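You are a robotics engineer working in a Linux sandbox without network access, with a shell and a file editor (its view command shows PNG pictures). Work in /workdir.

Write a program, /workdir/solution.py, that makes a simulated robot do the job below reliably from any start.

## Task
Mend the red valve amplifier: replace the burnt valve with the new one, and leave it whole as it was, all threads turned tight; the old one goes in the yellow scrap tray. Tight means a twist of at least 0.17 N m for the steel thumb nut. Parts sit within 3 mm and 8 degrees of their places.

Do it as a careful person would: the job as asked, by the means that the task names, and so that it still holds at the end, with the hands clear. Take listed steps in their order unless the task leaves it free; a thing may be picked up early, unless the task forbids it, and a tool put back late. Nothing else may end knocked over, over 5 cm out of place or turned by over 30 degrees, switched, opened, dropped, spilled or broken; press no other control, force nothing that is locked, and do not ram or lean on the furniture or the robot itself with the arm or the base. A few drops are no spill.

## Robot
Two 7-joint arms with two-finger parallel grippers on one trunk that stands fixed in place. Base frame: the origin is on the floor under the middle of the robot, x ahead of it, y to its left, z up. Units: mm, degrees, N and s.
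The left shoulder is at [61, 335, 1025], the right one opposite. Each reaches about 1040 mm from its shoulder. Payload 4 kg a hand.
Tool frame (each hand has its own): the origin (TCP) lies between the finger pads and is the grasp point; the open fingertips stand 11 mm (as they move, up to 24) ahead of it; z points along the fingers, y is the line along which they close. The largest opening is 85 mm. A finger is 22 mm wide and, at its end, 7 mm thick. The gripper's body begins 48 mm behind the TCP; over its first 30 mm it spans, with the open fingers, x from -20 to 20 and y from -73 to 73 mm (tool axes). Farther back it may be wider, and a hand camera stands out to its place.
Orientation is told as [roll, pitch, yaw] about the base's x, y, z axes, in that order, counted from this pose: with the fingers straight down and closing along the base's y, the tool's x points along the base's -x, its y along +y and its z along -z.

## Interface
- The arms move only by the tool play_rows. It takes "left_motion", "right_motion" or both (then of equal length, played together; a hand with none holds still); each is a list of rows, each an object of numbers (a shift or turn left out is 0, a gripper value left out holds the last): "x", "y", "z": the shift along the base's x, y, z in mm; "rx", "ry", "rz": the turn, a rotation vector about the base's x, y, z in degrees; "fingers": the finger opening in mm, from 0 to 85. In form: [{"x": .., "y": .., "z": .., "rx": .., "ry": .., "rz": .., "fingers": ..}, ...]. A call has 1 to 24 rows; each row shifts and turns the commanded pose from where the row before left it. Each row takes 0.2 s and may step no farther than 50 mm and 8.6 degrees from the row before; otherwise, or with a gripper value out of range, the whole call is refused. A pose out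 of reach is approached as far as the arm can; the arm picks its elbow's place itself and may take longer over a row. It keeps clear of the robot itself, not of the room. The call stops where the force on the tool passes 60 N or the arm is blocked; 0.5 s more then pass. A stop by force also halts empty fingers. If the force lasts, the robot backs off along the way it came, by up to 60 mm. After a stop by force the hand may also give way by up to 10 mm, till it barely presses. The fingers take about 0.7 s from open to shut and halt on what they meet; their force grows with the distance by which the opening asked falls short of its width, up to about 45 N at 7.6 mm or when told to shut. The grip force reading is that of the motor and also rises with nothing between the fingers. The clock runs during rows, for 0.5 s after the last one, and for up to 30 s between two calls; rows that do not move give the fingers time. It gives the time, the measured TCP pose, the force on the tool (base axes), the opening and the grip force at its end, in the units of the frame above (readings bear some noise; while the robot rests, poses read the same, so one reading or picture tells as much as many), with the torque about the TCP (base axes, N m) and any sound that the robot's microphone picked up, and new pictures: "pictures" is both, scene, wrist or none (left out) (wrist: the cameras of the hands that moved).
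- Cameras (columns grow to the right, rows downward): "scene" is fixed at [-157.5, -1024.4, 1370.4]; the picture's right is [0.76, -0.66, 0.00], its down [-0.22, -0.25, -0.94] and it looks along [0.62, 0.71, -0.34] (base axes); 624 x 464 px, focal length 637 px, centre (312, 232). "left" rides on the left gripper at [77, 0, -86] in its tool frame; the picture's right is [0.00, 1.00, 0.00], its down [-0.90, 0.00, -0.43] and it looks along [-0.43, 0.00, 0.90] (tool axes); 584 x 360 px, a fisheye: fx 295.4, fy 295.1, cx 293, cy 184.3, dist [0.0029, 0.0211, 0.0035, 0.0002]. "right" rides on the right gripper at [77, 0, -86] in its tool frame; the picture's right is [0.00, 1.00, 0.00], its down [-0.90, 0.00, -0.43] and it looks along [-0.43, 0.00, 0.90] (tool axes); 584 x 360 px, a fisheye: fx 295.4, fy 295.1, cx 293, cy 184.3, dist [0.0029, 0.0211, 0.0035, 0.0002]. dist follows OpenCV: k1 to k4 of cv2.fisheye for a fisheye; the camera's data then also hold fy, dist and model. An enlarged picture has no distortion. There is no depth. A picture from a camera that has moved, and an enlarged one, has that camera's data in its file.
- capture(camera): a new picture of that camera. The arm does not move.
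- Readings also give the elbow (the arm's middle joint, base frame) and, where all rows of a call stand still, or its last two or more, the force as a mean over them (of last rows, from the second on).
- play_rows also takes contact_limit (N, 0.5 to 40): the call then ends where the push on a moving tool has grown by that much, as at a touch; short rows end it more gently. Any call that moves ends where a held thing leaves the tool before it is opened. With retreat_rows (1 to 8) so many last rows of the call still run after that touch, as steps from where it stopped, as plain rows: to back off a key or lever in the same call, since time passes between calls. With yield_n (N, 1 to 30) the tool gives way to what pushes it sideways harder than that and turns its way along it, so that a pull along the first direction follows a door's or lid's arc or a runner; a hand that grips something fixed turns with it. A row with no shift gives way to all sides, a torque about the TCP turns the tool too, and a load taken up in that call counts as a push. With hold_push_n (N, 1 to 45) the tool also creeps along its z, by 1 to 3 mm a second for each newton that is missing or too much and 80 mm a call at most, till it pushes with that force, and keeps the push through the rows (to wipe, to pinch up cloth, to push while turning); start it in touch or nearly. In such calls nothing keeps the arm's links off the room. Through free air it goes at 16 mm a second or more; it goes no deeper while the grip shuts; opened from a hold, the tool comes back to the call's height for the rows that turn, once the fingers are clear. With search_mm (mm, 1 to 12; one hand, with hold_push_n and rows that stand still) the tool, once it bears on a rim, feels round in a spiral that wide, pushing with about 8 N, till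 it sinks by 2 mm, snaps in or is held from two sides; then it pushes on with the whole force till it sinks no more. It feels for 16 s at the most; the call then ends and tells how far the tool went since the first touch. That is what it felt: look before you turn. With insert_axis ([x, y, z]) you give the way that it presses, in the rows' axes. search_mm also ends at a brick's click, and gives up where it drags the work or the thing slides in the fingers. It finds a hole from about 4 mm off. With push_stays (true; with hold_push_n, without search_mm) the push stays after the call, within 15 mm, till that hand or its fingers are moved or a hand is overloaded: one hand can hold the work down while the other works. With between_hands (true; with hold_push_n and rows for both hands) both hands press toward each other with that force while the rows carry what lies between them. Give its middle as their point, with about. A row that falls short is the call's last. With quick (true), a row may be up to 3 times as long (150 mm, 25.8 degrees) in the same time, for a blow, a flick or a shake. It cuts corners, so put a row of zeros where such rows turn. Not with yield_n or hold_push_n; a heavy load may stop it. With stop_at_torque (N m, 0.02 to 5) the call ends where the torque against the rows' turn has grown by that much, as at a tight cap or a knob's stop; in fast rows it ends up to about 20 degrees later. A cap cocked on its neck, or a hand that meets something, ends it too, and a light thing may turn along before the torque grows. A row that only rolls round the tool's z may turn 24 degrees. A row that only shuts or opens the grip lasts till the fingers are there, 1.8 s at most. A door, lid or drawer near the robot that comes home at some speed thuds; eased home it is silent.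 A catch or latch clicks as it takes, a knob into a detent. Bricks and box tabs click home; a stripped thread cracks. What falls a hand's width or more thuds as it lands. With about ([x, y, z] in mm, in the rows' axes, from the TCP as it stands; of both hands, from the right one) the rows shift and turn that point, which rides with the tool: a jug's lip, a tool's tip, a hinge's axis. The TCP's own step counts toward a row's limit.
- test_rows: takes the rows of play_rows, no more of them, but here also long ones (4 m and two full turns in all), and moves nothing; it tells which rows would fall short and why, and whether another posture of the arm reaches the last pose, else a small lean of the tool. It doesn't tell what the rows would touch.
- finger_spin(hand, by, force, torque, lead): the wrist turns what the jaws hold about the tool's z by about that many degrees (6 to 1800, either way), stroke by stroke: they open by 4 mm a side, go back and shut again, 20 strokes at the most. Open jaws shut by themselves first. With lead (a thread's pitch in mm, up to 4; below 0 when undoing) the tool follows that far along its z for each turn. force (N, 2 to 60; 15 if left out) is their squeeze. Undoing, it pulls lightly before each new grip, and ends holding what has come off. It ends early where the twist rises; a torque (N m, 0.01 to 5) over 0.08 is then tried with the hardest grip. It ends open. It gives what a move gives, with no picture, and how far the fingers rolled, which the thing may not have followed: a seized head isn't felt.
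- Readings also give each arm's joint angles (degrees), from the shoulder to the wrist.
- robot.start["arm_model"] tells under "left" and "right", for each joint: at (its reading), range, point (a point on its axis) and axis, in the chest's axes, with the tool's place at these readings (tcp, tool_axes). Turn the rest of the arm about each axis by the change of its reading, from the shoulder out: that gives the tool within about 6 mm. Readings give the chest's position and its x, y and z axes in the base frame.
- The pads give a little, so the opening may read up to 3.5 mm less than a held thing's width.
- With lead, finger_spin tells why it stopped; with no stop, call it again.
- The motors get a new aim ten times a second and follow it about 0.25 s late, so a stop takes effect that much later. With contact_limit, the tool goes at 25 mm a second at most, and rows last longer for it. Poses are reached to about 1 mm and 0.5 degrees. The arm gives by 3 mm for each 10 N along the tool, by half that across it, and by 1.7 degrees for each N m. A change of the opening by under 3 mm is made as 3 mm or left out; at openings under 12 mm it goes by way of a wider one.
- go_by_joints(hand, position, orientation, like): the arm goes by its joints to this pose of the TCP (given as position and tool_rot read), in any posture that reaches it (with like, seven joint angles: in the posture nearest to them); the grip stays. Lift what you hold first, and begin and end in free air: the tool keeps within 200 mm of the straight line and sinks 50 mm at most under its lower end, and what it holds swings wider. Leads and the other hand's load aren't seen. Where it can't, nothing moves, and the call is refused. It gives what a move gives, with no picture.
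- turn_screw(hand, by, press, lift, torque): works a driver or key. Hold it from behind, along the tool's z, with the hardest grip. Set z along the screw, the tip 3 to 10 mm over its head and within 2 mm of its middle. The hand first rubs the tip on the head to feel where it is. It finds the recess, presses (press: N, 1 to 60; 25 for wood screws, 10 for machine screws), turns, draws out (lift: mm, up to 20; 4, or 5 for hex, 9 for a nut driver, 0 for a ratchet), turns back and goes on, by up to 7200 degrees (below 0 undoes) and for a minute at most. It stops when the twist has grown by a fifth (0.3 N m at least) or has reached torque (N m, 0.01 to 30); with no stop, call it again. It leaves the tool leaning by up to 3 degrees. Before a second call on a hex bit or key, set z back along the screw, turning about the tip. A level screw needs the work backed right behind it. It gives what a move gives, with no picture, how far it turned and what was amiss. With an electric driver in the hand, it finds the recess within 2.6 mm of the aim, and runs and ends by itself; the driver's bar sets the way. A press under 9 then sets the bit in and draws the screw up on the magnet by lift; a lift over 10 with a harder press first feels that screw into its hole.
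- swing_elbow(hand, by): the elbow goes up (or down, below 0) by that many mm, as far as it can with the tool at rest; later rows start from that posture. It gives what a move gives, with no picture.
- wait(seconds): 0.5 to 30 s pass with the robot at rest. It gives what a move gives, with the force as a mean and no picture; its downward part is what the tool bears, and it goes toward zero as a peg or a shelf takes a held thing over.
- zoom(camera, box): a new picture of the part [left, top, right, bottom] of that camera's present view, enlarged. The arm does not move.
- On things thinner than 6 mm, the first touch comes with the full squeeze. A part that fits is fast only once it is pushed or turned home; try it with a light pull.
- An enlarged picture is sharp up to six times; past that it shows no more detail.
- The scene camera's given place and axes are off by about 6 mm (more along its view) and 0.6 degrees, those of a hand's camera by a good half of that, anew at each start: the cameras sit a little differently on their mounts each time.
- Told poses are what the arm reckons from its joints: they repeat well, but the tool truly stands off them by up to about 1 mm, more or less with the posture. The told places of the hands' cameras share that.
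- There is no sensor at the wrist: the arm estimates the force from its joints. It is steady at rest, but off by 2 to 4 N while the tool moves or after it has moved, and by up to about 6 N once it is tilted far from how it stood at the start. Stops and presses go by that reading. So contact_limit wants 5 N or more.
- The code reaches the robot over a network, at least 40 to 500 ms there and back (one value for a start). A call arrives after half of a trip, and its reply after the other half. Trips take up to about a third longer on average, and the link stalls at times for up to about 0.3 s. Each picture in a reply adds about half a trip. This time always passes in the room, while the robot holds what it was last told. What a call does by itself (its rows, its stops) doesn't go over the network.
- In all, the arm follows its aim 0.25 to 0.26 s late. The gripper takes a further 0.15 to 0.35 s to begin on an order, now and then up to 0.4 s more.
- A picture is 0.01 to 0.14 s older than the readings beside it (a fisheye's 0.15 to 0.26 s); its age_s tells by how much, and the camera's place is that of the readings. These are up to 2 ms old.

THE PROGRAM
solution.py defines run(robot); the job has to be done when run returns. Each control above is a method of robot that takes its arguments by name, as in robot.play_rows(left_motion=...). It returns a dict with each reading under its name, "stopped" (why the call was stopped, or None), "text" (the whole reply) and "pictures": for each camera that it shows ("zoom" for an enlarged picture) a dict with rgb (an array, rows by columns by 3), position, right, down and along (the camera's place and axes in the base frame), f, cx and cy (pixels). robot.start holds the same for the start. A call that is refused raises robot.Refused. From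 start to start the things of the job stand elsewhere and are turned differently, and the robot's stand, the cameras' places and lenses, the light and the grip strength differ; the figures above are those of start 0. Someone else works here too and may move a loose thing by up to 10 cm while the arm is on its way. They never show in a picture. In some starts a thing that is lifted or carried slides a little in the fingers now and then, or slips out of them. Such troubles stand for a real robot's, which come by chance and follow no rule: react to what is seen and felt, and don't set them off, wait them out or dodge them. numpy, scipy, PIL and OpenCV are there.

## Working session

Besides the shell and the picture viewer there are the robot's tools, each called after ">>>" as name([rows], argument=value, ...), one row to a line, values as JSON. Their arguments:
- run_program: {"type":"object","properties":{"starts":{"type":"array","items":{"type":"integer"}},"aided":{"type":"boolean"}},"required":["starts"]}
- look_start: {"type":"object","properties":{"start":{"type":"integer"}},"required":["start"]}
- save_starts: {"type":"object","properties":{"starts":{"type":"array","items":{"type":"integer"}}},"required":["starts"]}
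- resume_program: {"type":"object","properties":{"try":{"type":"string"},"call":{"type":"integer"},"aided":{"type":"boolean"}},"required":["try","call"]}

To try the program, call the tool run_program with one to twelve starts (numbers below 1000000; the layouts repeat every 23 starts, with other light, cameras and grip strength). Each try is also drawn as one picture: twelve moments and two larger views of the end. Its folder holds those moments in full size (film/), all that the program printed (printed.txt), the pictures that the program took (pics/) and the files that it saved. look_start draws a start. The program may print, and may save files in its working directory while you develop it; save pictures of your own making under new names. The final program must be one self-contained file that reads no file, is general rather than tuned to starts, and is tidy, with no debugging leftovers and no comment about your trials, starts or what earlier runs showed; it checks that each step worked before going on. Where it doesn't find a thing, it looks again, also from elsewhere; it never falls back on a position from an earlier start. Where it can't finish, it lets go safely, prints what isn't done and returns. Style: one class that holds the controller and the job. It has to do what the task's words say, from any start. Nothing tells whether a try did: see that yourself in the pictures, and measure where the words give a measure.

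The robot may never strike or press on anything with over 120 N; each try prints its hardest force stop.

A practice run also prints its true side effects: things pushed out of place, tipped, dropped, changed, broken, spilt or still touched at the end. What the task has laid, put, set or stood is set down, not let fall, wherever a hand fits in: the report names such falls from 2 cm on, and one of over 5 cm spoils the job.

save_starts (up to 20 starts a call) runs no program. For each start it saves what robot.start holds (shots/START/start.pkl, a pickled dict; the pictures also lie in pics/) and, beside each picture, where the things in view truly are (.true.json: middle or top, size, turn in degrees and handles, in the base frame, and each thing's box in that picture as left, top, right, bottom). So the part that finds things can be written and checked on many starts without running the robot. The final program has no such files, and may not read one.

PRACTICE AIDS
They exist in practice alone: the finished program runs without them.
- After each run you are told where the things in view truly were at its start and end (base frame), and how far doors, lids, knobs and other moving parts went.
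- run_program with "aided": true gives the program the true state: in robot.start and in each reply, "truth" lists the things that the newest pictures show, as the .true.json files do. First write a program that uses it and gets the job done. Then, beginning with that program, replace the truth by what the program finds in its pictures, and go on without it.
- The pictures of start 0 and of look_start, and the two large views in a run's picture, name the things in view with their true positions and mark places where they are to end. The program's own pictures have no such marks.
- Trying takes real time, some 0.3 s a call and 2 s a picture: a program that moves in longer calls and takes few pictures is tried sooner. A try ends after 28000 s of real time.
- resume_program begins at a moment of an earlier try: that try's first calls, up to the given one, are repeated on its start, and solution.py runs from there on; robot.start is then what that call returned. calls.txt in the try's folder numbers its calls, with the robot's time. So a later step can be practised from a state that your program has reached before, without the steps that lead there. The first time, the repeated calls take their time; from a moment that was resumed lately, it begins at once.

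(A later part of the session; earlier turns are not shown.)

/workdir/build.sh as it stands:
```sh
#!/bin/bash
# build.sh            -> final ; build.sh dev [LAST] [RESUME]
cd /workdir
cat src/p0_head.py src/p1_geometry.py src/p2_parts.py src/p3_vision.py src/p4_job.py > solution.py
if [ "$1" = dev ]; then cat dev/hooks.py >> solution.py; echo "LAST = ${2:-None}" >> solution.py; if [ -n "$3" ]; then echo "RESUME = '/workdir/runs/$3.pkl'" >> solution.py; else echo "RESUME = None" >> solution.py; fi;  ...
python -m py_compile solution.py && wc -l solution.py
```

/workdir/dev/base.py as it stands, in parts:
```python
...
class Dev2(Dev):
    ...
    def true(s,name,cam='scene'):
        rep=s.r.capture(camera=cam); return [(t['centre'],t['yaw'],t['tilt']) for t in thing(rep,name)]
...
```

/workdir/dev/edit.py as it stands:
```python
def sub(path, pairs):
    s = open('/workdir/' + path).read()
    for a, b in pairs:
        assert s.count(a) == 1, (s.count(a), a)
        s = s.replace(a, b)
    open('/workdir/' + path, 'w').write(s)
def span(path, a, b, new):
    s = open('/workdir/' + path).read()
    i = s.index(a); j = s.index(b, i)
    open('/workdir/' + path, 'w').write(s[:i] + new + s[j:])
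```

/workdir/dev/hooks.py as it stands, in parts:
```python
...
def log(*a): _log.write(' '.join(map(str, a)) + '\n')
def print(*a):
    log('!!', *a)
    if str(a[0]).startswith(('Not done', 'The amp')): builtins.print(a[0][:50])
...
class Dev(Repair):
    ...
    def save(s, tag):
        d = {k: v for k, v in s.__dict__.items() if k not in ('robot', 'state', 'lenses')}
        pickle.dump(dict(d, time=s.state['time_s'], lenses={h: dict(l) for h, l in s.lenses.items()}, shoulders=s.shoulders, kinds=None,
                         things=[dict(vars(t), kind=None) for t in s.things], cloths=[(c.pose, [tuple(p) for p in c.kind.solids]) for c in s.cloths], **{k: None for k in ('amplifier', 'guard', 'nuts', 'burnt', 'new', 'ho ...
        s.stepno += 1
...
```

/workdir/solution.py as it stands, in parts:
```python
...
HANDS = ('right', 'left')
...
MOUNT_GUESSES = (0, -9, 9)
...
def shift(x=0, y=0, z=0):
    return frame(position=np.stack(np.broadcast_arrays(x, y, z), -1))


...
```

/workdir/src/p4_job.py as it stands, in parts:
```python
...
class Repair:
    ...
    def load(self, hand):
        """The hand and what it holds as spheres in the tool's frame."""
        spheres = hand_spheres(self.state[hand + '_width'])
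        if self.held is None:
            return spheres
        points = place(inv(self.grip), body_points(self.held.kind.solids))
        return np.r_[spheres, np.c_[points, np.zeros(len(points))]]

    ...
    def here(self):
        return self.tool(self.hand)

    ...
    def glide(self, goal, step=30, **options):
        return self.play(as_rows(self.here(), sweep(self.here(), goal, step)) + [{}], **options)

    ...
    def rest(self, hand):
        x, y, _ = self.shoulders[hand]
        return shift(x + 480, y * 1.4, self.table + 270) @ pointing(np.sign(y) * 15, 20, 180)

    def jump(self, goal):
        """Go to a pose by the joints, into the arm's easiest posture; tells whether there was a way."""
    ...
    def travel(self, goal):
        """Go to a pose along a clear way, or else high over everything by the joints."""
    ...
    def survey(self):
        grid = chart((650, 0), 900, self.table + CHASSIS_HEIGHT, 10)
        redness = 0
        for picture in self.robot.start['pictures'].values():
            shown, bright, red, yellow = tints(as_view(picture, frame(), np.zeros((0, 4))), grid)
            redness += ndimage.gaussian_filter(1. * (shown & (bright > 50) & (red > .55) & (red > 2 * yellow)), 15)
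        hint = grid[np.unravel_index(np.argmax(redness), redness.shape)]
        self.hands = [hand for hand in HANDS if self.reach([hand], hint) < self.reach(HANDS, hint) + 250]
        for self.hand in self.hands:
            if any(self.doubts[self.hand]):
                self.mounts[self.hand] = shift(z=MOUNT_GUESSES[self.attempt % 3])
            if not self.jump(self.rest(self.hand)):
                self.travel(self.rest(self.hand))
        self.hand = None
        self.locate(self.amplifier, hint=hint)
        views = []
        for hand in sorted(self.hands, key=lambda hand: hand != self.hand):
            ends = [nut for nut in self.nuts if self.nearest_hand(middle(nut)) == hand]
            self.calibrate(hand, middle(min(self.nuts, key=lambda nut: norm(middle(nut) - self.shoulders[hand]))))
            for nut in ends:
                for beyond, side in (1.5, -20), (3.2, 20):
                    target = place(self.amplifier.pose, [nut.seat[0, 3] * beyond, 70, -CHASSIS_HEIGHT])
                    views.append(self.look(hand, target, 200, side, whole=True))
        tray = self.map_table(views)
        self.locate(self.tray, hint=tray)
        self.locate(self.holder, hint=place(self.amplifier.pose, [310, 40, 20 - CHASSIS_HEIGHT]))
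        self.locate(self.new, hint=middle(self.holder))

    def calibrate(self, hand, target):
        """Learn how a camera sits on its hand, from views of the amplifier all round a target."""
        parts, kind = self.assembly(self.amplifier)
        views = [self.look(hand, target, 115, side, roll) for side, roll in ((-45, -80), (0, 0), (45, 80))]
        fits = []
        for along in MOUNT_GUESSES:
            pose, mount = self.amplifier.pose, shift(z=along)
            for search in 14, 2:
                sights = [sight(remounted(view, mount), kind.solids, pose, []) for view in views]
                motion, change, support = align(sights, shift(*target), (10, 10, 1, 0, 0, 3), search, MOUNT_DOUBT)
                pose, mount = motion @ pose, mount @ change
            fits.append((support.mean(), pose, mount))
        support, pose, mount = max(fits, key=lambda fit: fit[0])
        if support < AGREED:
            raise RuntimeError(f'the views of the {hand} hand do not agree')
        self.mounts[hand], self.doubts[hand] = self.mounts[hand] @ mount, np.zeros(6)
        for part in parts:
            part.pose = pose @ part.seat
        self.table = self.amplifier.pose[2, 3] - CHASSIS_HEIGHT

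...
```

```bash
cd /workdir && cat dev/dry.py; cat /tmp/layouts; python - <<'E'
import pickle
for k in range(23):
    try:
        d=pickle.load(open(f'shots/{k}/start.pkl','rb'))
    except Exception as e:
        print(k,e); continue
    print(k, d['left_position'], d['left_elbow'], d['right_position'], d['right_elbow'], d['chest position'])
E
```

```text
"""kinematic dry run of the planning from a saved state: dry.py RUN [RUN..]"""
exec(open('/workdir/dev/off.py').read())
class Dry(Repair):
    verbose = True
    def setup(s):
        s.poses = {h: s.rest(h) for h in HANDS}; s.robot.test_rows = s.test_rows; s.pulls = 0; s.sync(); s.nrows = 0; s.minroom = {}
    def sync(s):
        for h in HANDS:
            s.state[h + '_position'] = where(s.poses[h]); s.state[h + '_tool_rot'] = Rotation.from_matrix(s.poses[h][:3, :3] @ DOWN).as_euler('xyz', degrees=True)
            s.state[h + '_joint angles'] = [0, 20, 0, 0, 0, 20, 0]
    def step(s, p, r):
        v = [r.get(k, 0) for k in ROW_KEYS]
        return frame(Rotation.from_rotvec(v[3:], degrees=True).as_matrix() @ p[:3, :3], where(p) + v[:3])
    def test_rows(s, **k):
        p = s.poses[s.hand]; last = None
        for r in list(k.values())[0]:
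            p = s.step(p, r); j = posture(s.hand, s.shoulders[s.hand], p, 25)[0]
            if last is not None and abs(j - last)[[4, 6]].max() > 200 or abs(j[5]) > 117: return {'text': 'short'}
            last = j
        return {'text': ''}
    def call(s, control, **a):
        h = s.hand; stopped = None
        if control == 'go_by_joints':
            s.poses[h] = frame(Rotation.from_euler('xyz', a['orientation'], degrees=True).as_matrix() @ DOWN, a['position']); s.say('jump')
        if control == 'finger_spin': stopped = 'torque asked'
        if control == 'play_rows':
            for r in a[h + '_motion']:
                assert norm([r.get(k, 0) for k in 'xyz']) <= 50 and (norm([r.get(k, 0) for k in ('rx', 'ry', 'rz')]) <= 8.6 or abs(r['rz']) <= 24 and not r.get('rx')), r
                p = s.step(s.poses[h], r); s.nrows += 1
                if r == {'z': 4.}: s.pulls += 1
                if r in ({'z': 4.}, {'z': -4.}) and (s.target.seated and s.target.strokes < 33 or s.held): continue
                if 'contact_limit' in a and s.held and (p @ inv(s.grip))[2, 3] < s.held.origin[2, 3] - 1:
                    stopped = 'touch'; s.heard += 'snap'; break
                s.poses[h] = p
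                if 'fingers' in r:
                    s.state[h + '_width'] = r['fingers'] or s.target.kind.width
                    s.state[h + '_ft_torque'] = [0, 0, .4 if not r['fingers'] and s.target.strokes <= 0 else 0]
        s.sync()
        if s.held: s.held.pose = s.here() @ inv(s.grip)
        return {'stopped': stopped}
    def say(s, *a):
        if s.verbose: print('  ', *a)
    def picture(s, *a): return SimpleNamespace(pose=np.eye(4))
    def spot(s, *a): return True
    def fitted(s, kind, pose, *a): return (0 if kind is VALVE and not s.held and len(a[0]) == 2 else 1), pose
    def grasp(s, thing, hand, pose):
        s.target = thing; s.say('take', thing.name, hand, where(pose), 'lean', round(180 - tilt(pose)), 'ease', s.ease(hand, pose).round()); super().grasp(thing, hand, pose)
    def release(s):
        s.say('put', s.held.name, middle(s.held), 'lean', round(180 - tilt(s.here())), 'ease', s.ease(s.hand, s.here()).round()); super().release()
    def persist(s, step, *a):
        s.stepname = step.__name__; return super().persist(step, *a)
    def steps(s): return super().steps()[1:]
def dry(run, edit=None, verbose=True):
    j = job(run, 1); j.__class__ = Dry; j.verbose = verbose; j.setup()
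    if edit: edit(j)
    t = time.time(); j.run(); print(run, 'rows', j.nrows, 'cpu', round(time.time() - t, 1)); return j
if __name__ == '__main__':
    for run in sys.argv[1:]: dry(run)
030_start115 030_start116 030_start117 030_start118 030_start119 030_start120 028_start98 030_start122 030_start123 028_start101 030_start125 030_start126 028_start104 030_start128 030_start129 028_start107 028_start85 028_start109 028_start110 027_start65 028_start112 028_start113 028_start680 [445.5, 114.5, 1081.4] [204.0, 312.9, 1420.0] [412.3, -204.1, 1105.9] [169.9, -405.1, 1423.9] [0.1, 0.1, 1024.7]
1 [476.6, 261.0, 1081.2] [210.1, 426.9, 1405.9] [422.7, -180.7, 1074.5] [178.2, -373.0, 1427.2] [0.0, 0.2, 1024.8]
2 [408.9, 210.3, 1097.3] [131.0, 353.1, 1439.1] [424.8, -175.3, 1122.5] [167.0, -355.0, 1431.0] [-0.0, 0.0, 1024.8]
3 [354.5, 126.1, 1169.5] [104.0, 313.2, 1442.9] [406.8, -215.6, 1148.6] [148.1, -392.0, 1432.0] [-0.2, -0.0, 1024.7]
4 [436.3, 145.3, 1121.9] [174.0, 319.1, 1429.8] [429.5, -165.7, 1140.7] [167.0, -338.9, 1431.9] [0.1, -0.1, 1024.9]
5 [353.7, 128.0, 1153.8] [103.1, 317.0, 1442.9] [409.6, -209.0, 1140.9] [151.0, -388.0, 1431.9] [-0.1, -0.1, 1024.9]
6 [437.3, 142.2, 1064.5] [194.0, 336.0, 1424.0] [424.3, -177.2, 1078.4] [178.9, -371.1, 1426.0] [-0.1, 0.0, 1024.6]
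7 [426.9, 170.7, 1085.6] [163.0, 336.9, 1433.0] [420.5, -186.5, 1075.9] [178.0, -384.1, 1425.0] [-0.1, 0.1, 1024.8]
8 [446.6, 108.5, 1123.8] [197.0, 299.0, 1421.9] [394.9, -236.5, 1127.4] [145.9, -429.0, 1425.0] [-0.1, 0.1, 1024.9]
9 [423.6, 178.1, 1066.6] [214.0, 410.0, 1408.1] [439.7, -134.2, 1078.3] [202.1, -338.0, 1420.9] [0.1, 0.1, 1024.9]
10 [460.0, -1.2, 1147.1] [232.1, 204.0, 1387.9] [450.1, -469.2, 1118.8] [189.0, -293.1, 1424.0] [0.0, 0.2, 1024.6]
11 [413.8, 200.9, 1099.6] [165.8, 394.0, 1426.8] [407.2, -214.8, 1120.6] [169.2, -419.2, 1421.9] [-0.2, 0.2, 1024.8]
12 [425.8, 173.8, 1111.4] [157.1, 334.9, 1434.0] [472.5, -268.8, 1071.9] [214.8, -450.1, 1396.9] [-0.2, 0.1, 1025.1]
13 [362.0, 103.7, 1150.5] [113.0, 296.1, 1440.9] [464.0, -282.0, 1100.8] [212.1, -469.9, 1391.3] [-0.0, -0.0, 1024.8]
14 [441.0, 130.6, 1072.8] [200.1, 329.2, 1422.0] [470.2, -272.3, 1083.5] [236.9, -483.1, 1374.9] [0.0, 0.1, 1024.9]
15 [418.7, 190.0, 1118.3] [146.9, 348.1, 1436.2] [418.3, -190.9, 1115.4] [176.8, -392.9, 1423.9] [-0.0, 0.0, 1024.8]
16 [370.6, 67.2, 1149.8] [132.1, 270.9, 1434.9] [386.7, -249.3, 1110.7] [145.0, -450.9, 1419.1] [-0.2, -0.1, 1024.9]
17 [360.3, 107.6, 1158.8] [113.9, 302.0, 1440.9] [406.5, -215.8, 1098.7] [198.0, -452.0, 1403.2] [0.0, -0.2, 1024.8]
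18 [370.8, -66.4, 1146.0] [201.1, 192.9, 1397.1] [357.1, -545.5, 1062.1] [116.8, -354.9, 1441.0] [0.1, -0.0, 1024.8]
19 [401.1, 224.9, 1140.9] [109.0, 341.0, 1443.1] [437.3, -142.3, 1142.3] [181.9, -323.9, 1428.1] [0.2, -0.1, 1024.9]
20 [358.7, 114.8, 1153.4] [112.9, 310.1, 1442.0] [400.9, -225.1, 1137.5] [162.9, -429.0, 1420.9] [0.1, 0.1, 1024.8]
21 [438.8, 138.2, 1108.8] [188.0, 328.1, 1426.1] [424.6, -176.5, 1106.7] [169.9, -360.9, 1430.0] [-0.1, -0.1, 1024.8]
22 [425.3, 174.1, 1124.0] [162.1, 346.0, 1433.1] [432.5, -156.8, 1092.5] [192.0, -358.9, 1423.0] [-0.1, 0.0, 1024.8]
```

```bash
cd /workdir && sed -n 245,253p runs/035_start202/calls.txt && cat > dev/extra.py <<'E'

_init = Dev.__init__
def _probe_init(s, robot):
    _init(s, robot)
    class W:
        def __getattr__(w, name):
            f = getattr(robot, name)
            if name not in ('test_rows', 'go_by_joints'): return f
            def g(**a):
                try: r = f(**a)
                except robot.Refused as e:
                    log('      REFUSED', e); raise
                if name == 'test_rows' and 'short' in r['text']: log('      TEST', r['text'][:700])
                return r
            return g
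    s.robot = W()
Dev.__init__ = _probe_init
E
./build.sh dev 4 035_start202/state3
```

```text
245 581.5 s play_rows
246 582.5 s play_rows
247 584.8 s play_rows
248 586.2 s play_rows
249 587.6 s play_rows
250 588.9 s play_rows
251 590.9 s play_rows
252 591.0 s test_rows
253 591.1 s test_rows
1513 solution.py
```

>>> resume_program(try="035_start202", call=251, aided=true)

```text
start 202: the program ran to its end; ended at 652 s after 52 calls; force stops 0; side effects: none; picture: runs/036_start202/film.png
truly, at the start (base frame, mm): red valve amplifier middle [482.0, -395.0, 799.0], turned -145.0 degrees; black valve guard middle [465.0, -371.0, 840.0], turned -145.0 degrees; small valve middle [514.0, -337.0, 828.0], turned -145.0 degrees; small valve middle [481.0, -360.0, 828.0], turned -145.0 degrees; new valve middle [302.0, -655.0, 766.0], turned 140.0 degrees; steel thumb nut middle [568.0, -299.0, 807.0], turned -145.0 degrees; steel thumb nut middle [361.0, -443.0, 807.0], turned -145.0 degrees; burnt valve middle [427.0, -398.0, 837.0], turned -145.0 degrees; yellow scrap tray top [780.0, -400.0, 754.0], turned -136.0 degrees; wooden valve holder middle [351.0, -586.0, 762.0], turned -165.0 degrees
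truly, at the end (base frame, mm): red valve amplifier middle [482.0, -395.0, 799.0], turned -145.0 degrees; black valve guard middle [145.0, -844.0, 794.0], turned -105.0 degrees; small valve middle [514.0, -337.0, 828.0], turned -145.0 degrees; small valve middle [481.0, -360.0, 828.0], turned -145.0 degrees; new valve middle [302.0, -655.0, 766.0], turned 140.0 degrees; steel thumb nut middle [670.0, -529.0, 758.0], turned -73.0 degrees; steel thumb nut middle [564.0, -600.0, 758.0], turned -72.0 degrees; burnt valve middle [427.0, -398.0, 837.0], turned -145.0 degrees; yellow scrap tray top [780.0, -400.0, 754.0], turned -136.0 degrees; wooden valve holder middle [351.0, -586.0, 762.0], turned -165.0 degrees; yellow scrap tray middle [780.0, -400.0, 765.0], turned -136.0 degrees; blue cloth middle [762.0, -182.0, 771.0], its own corners [[669.0, -116.0, 751.0], [756.0, -176.0, 751.0], [902.0, -219.0, 752.0], [706.0, -185.0, 754.0]], 18% lying open
The amplifier is mended.
```

```bash
cd /workdir && cut -c1-900 runs/036_start202/log.txt | head -40
```

```text
== park ['guard'] t 580.8 cpu 1 wall 0
      TEST right hand would fall short: row 15, 16, 17 (row 15: the arm would meet the other arm; short by 9.0 mm and 3.0 degrees; no clear posture reaches the last pose from here; it does with the tool turned by [11.0, -7.0, 7.0] degrees about the base axes)
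      TEST right hand would fall short: row 15, 16, 17, 18, 19, 20 (row 15: joint 6, 7 at its end (1 is at the shoulder); short by 5.0 mm and 5.0 degrees; no clear posture reaches the last pose from here; it does with the tool turned by [11.0, -7.0, 7.0] degrees about the base axes)
      REFUSED it found no way there; nothing moved
    jump refused [ 668.8 -529.6 1040.3] [ 425.7 -285.6 1040.2] [-25.  55. -33.  25.  27. 104.  71.]
    jump [-25.  55. -33.  25.  27. 104.  71.] [-52.  22. -49.  96.  24.  51. -20.]
      REFUSED it found no way there; nothing moved
    jump refused [ 543.9 -467.8 1020.4] [ 425.7 -285.6 1040.2] [-52.  22. -49.  96.  24.  51. -20.]
      TEST right hand would fall short: row 7, 8 (row 7: the arm would meet the other arm; short by 12.0 mm and 1.0 degrees; no clear posture reaches the last pose from here; it does with the tool turned by [11.0, -7.0, 7.0] degrees about the base axes)
      TEST right hand would fall short: row 15, 16, 17 (row 15: the arm would meet the other arm; short by 16.0 mm and 23.0 degrees; no clear posture reaches the last pose from here; it does with the tool turned by [11.0, -7.0, 7.0] degrees about the base axes)
!! the right hand did not get there: None
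      TEST right hand would fall short: row 8, 9 (row 8: the arm would meet the other arm; short by 19.0 mm and 2.0 degrees; no clear posture reaches the last pose from here; it does with the tool turned by [11.0, -7.0, 7.0] degrees about the base axes)
      TEST right hand would fall short: row 15, 16, 17 (row 15: joint 6, 7 at its end (1 is at the shoulder); short by 16.0 mm and 22.0 degrees; no clear posture reaches the last pose from here; it does with the tool turned by [11.0, -7.0, 7.0] degrees about the base axes)
      REFUSED it found no way there; nothing moved
    jump refused [ 543.3 -467.4 1070. ] [ 425.7 -285.6 1040.2] [-53.  19. -50.  90.  20.  59. -16.]
    jump [-53.  19. -50.  90.  20.  59. -16.] [-52.  22. -49.  96.  25.  51. -20.]
      REFUSED it found no way there; nothing moved
    jump refused [ 543.8 -467.6 1019.6] [ 425.7 -285.6 1040.2] [-52.  22. -49.  96.  25.  51. -20.]
      TEST right hand would fall short: row 7, 8 (row 7: the arm would meet the other arm; short by 11.0 mm and 1.0 degrees; no clear posture reaches the last pose from here; it does with the tool turned by [11.0, -7.0, 8.0] degrees about the base axes)
      TEST right hand would fall short: row 15, 16, 17 (row 15: the arm would meet the other arm; short by 16.0 mm and 24.0 degrees; no clear posture reaches the last pose from here; it does with the tool turned by [11.0, -7.0, 8.0] degrees about the base axes)
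!! the right hand did not get there: None
  spot amplifier r25 right views [0, 1] True [0.92] at [ 481.4 -395.8  798.6] err [-0.6 -0.8 -0.4] yaw -144.8/-145.0 tilt 0.0/0 cpu 0.2
  grasp guard right lean 0 camera below h 54 tool lean 0 cpu 0.2
  check amplifier view 2 [0.92] at [ 481.4 -395.8  798.6] err [-0.6 -0.8 -0.4] yaw -144.8/-145.0 tilt 0.0/0
  lift guard right strokes 0 width 56.1 force 33.0 joints [-22.  40. -36.  97.  31.  68.   9.] t 621.5
  inspect guard view 3 [0.95, 0.95, 0.93, 0.34, 0.28, 0.28, 0.95] change [0. 0. 0. 0. 0. 0.] 
     was at [ 144.2 -844.6  893.6] err [-0.8 -0.6 -0.4] yaw -105.1/-105.0 tilt 0.1/0 
     now at [ 144.2 -844.6  893.6] err [-0.8 -0.6 -0.4] yaw -105.1/-105.0 tilt 0.1/0
    stop in row 9 (right hand): touch [ 144.5 -843.4  819.1] [-1.8, -0.9, -1.8] 642.5
    stop in row 4 (right hand): touch [ 144.7 -843.7  818.8] [-1.6, -0.6, -0.6] 643.8
  lowered guard -0.6 [ 144.6 -844.6  750.2] joints [-93.  40. -25. 104.  46.  33. 113.] t 643.8
  release guard [ 144.4 -845.1  799.6] F [-1.6, -0.6, -0.6]
== finish [] t 647.0 cpu 3 wall 90
!! The amplifier is mended.
end 652.0 wall 94
```

View /workdir/runs/035_start202/film.png

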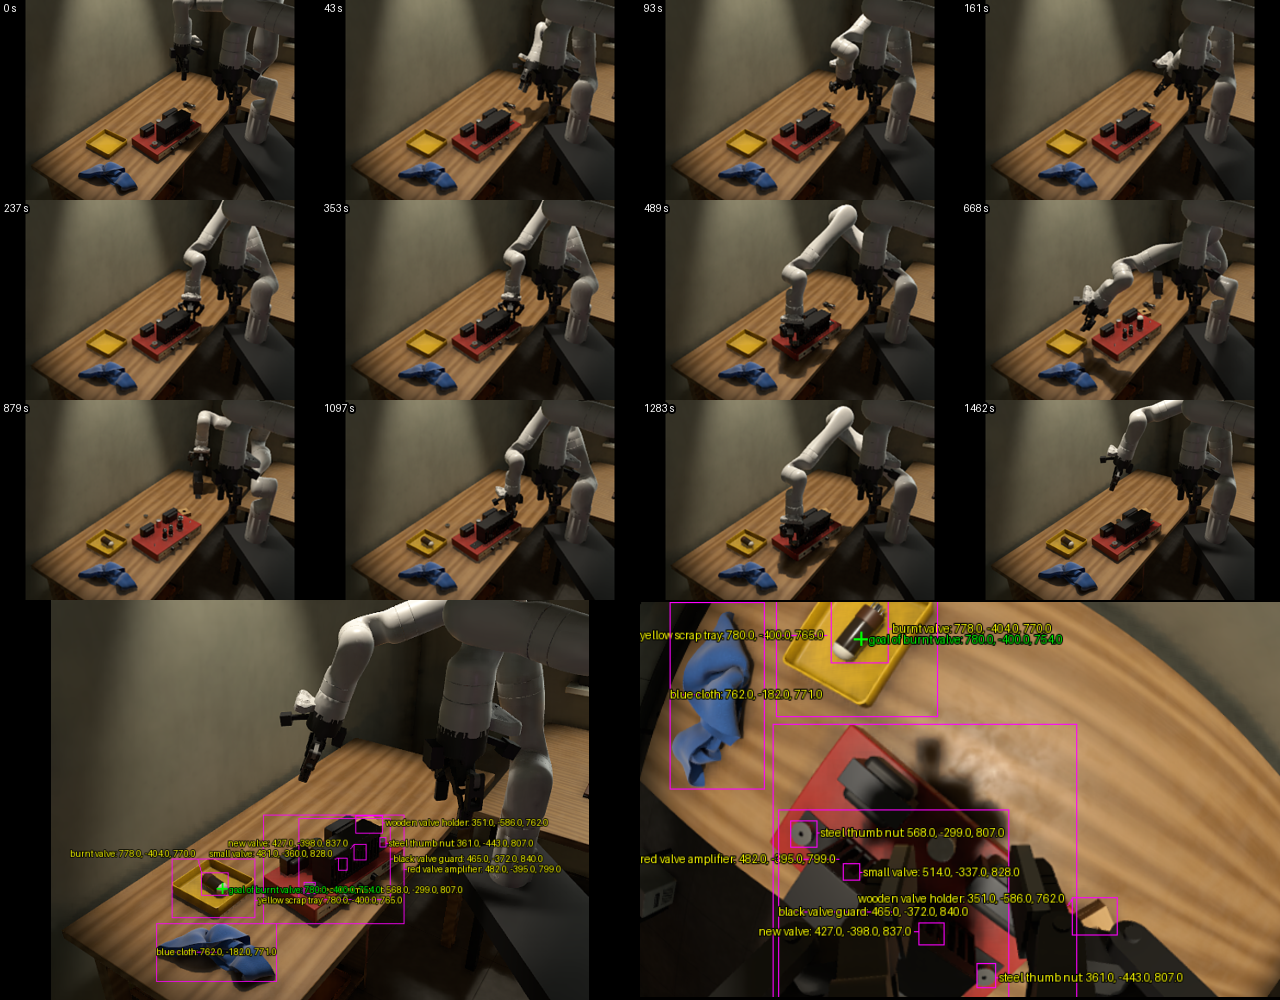

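```bash
cd /workdir && python - <<'E'
import pickle, numpy as np, json, glob
from PIL import Image
for k in range(23):
    d=pickle.load(open(f'shots/{k}/start.pkl','rb'))
    s=d['pictures']['scene']
    t=[json.load(open(f)) for f in glob.glob(f'shots/{k}/pics/*scene*.true.json')]
    amp=None
    try:
        L=t[0] if isinstance(t[0],list) else t[0].get('things') or list(t[0].values())[0]
        amp=[x for x in L if 'amplifier' in x['name']][0]
    except Exception as e: pass
    print(k, np.round(s['position']), 'L', np.round(d['left_position']), 'R', np.round(d['right_position']), amp and amp.get('centre', amp.get('middle')))
ims=[]
for k in (10,18,16):
    d=pickle.load(open(f'shots/{k}/start.pkl','rb'))
    ims.append(np.vstack([np.array(Image.fromarray(d['pictures'][c]['rgb']).resize((584,360))) for c in ('left','right','scene')]))
Image.fromarray(np.hstack(ims)).resize((1314,810)).save('/tmp/m.png')
E
```

```text
0 [ -158. -1024.  1370.] L [ 446.  114. 1081.] R [ 412. -204. 1106.] [650.0, -24.0, 799.0]
1 [   3. -891. 1395.] L [ 477.  261. 1081.] R [ 423. -181. 1074.] [690.0, 45.0, 799.0]
2 [  60.  643. 1232.] L [ 409.  210. 1097.] R [ 425. -175. 1122.] [654.0, 31.0, 799.0]
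3 [ 267.  403. 1704.] L [ 354.  126. 1170.] R [ 407. -216. 1149.] [627.0, 31.0, 799.0]
4 [ 376. -486. 1724.] L [ 436.  145. 1122.] R [ 430. -166. 1141.] [679.0, 57.0, 799.0]
5 [ 232.  539. 1575.] L [ 354.  128. 1154.] R [ 410. -209. 1141.] [682.0, 28.0, 799.0]
6 [ 910.  516. 1734.] L [ 437.  142. 1064.] R [ 424. -177. 1078.] [605.0, 7.0, 799.0]
7 [ 139. -750. 1295.] L [ 427.  171. 1086.] R [ 420. -186. 1076.] [627.0, 45.0, 799.0]
8 [ 140.  653. 1202.] L [ 447.  108. 1124.] R [ 395. -236. 1127.] [671.0, -60.0, 799.0]
9 [  65. -651. 1190.] L [ 424.  178. 1067.] R [ 440. -134. 1078.] [622.0, 44.0, 799.0]
10 [ 732.  267. 1618.] L [ 4.600e+02 -1.000e+00  1.147e+03] R [ 450. -469. 1119.] [550.0, -392.0, 799.0]
11 [ 173.  712. 1299.] L [ 414.  201. 1100.] R [ 407. -215. 1121.] [613.0, 23.0, 799.0]
12 [  80. -612. 1258.] L [ 426.  174. 1111.] R [ 472. -269. 1072.] [653.0, -7.0, 799.0]
13 [  40.  543. 1336.] L [ 362.  104. 1150.] R [ 464. -282. 1101.] [608.0, 22.0, 799.0]
14 [ 811.   24. 1865.] L [ 441.  131. 1073.] R [ 470. -272. 1084.] [638.0, -21.0, 799.0]
15 [  96. -722. 1283.] L [ 419.  190. 1118.] R [ 418. -191. 1115.] [581.0, 72.0, 799.0]
16 [ 370.  467. 1654.] L [ 371.   67. 1150.] R [ 387. -249. 1111.] [698.0, -111.0, 799.0]
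17 [ 253. -738. 1484.] L [ 360.  108. 1159.] R [ 406. -216. 1099.] [650.0, -113.0, 799.0]
18 [ 493.  162. 1686.] L [ 371.  -66. 1146.] R [ 357. -546. 1062.] [481.0, -396.0, 799.0]
19 [ 374. -729. 1465.] L [ 401.  225. 1141.] R [ 437. -142. 1142.] [657.0, 49.0, 799.0]
20 [  89.  716. 1126.] L [ 359.  115. 1153.] R [ 401. -225. 1138.] [626.0, 23.0, 799.0]
21 [  52. -608. 1264.] L [ 439.  138. 1109.] R [ 425. -176. 1107.] [643.0, -3.0, 799.0]
22 [   66. -1078.  1374.] L [ 425.  174. 1124.] R [ 432. -157. 1092.] [630.0, 48.0, 799.0]
```

View /tmp/m.png

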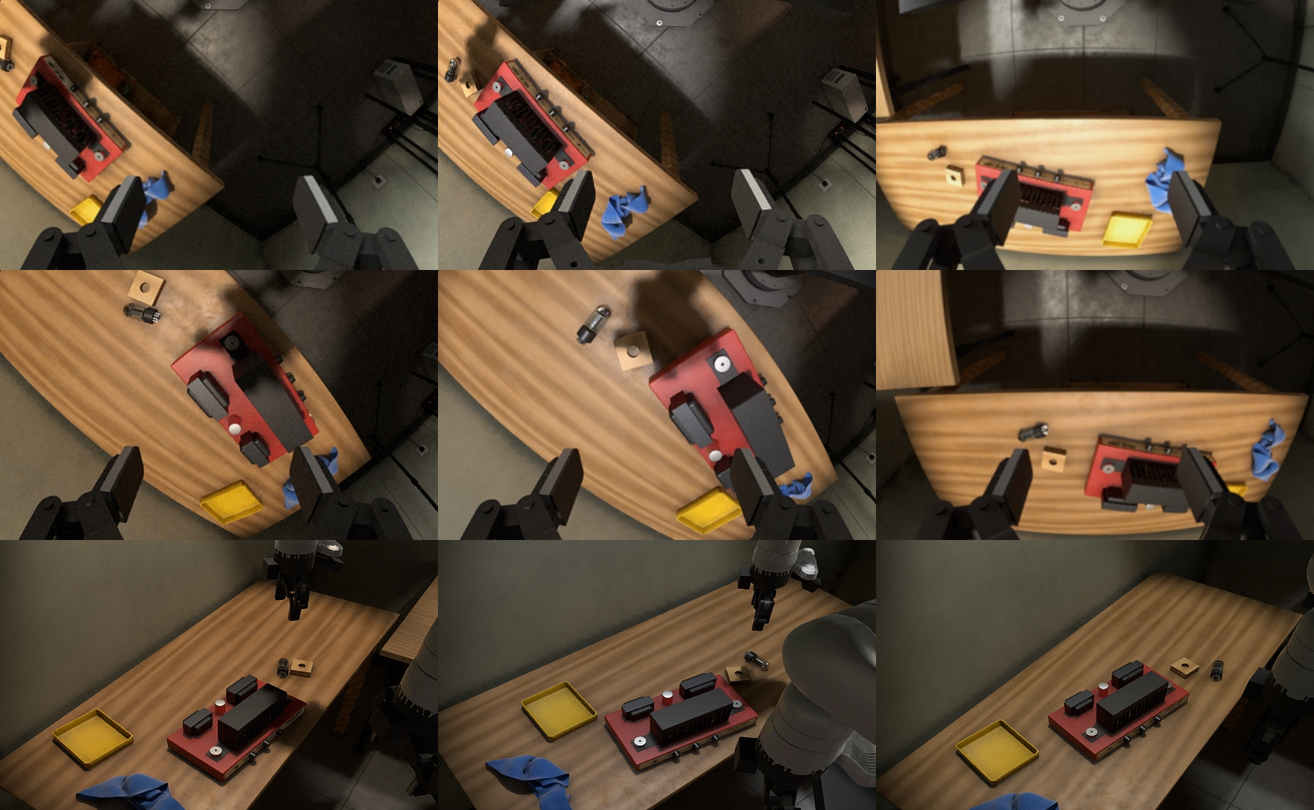

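```bash
cd /workdir && rm dev/extra.py && python - <<'E'
exec(open('dev/edit.py').read())
sub('src/p4_job.py', [("""        for self.hand in self.hands:
            if any(self.doubts[self.hand]):
                self.mounts[self.hand] = shift(z=MOUNT_GUESSES[self.attempt % 3])
            if not self.jump(self.rest(self.hand)):
                self.travel(self.rest(self.hand))
        self.hand = None
""", """        self.make_ready()
"""),
("""    def calibrate(self, hand, target):
""", """    def make_ready(self):
        \"\"\"Bring the working hands to rest and an idle one to its own side, with a new guess of how their cameras sit.\"\"\"
        for self.hand in HANDS:
            if any(self.doubts[self.hand]):
                self.mounts[self.hand] = shift(z=MOUNT_GUESSES[self.attempt % 3])
            if self.hand not in self.hands:
                self.glide(shift(y=self.shoulders[self.hand][1] / 2 - self.here()[1, 3]) @ self.here())
            elif not self.jump(self.rest(self.hand)):
                self.travel(self.rest(self.hand))
        self.hand = None

    def calibrate(self, hand, target):
""")])
E
./build.sh && python -m pyflakes solution.py; awk 'length>125' solution.py | head
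```

```text
1390 solution.py
python3.13: No module named pyflakes
```

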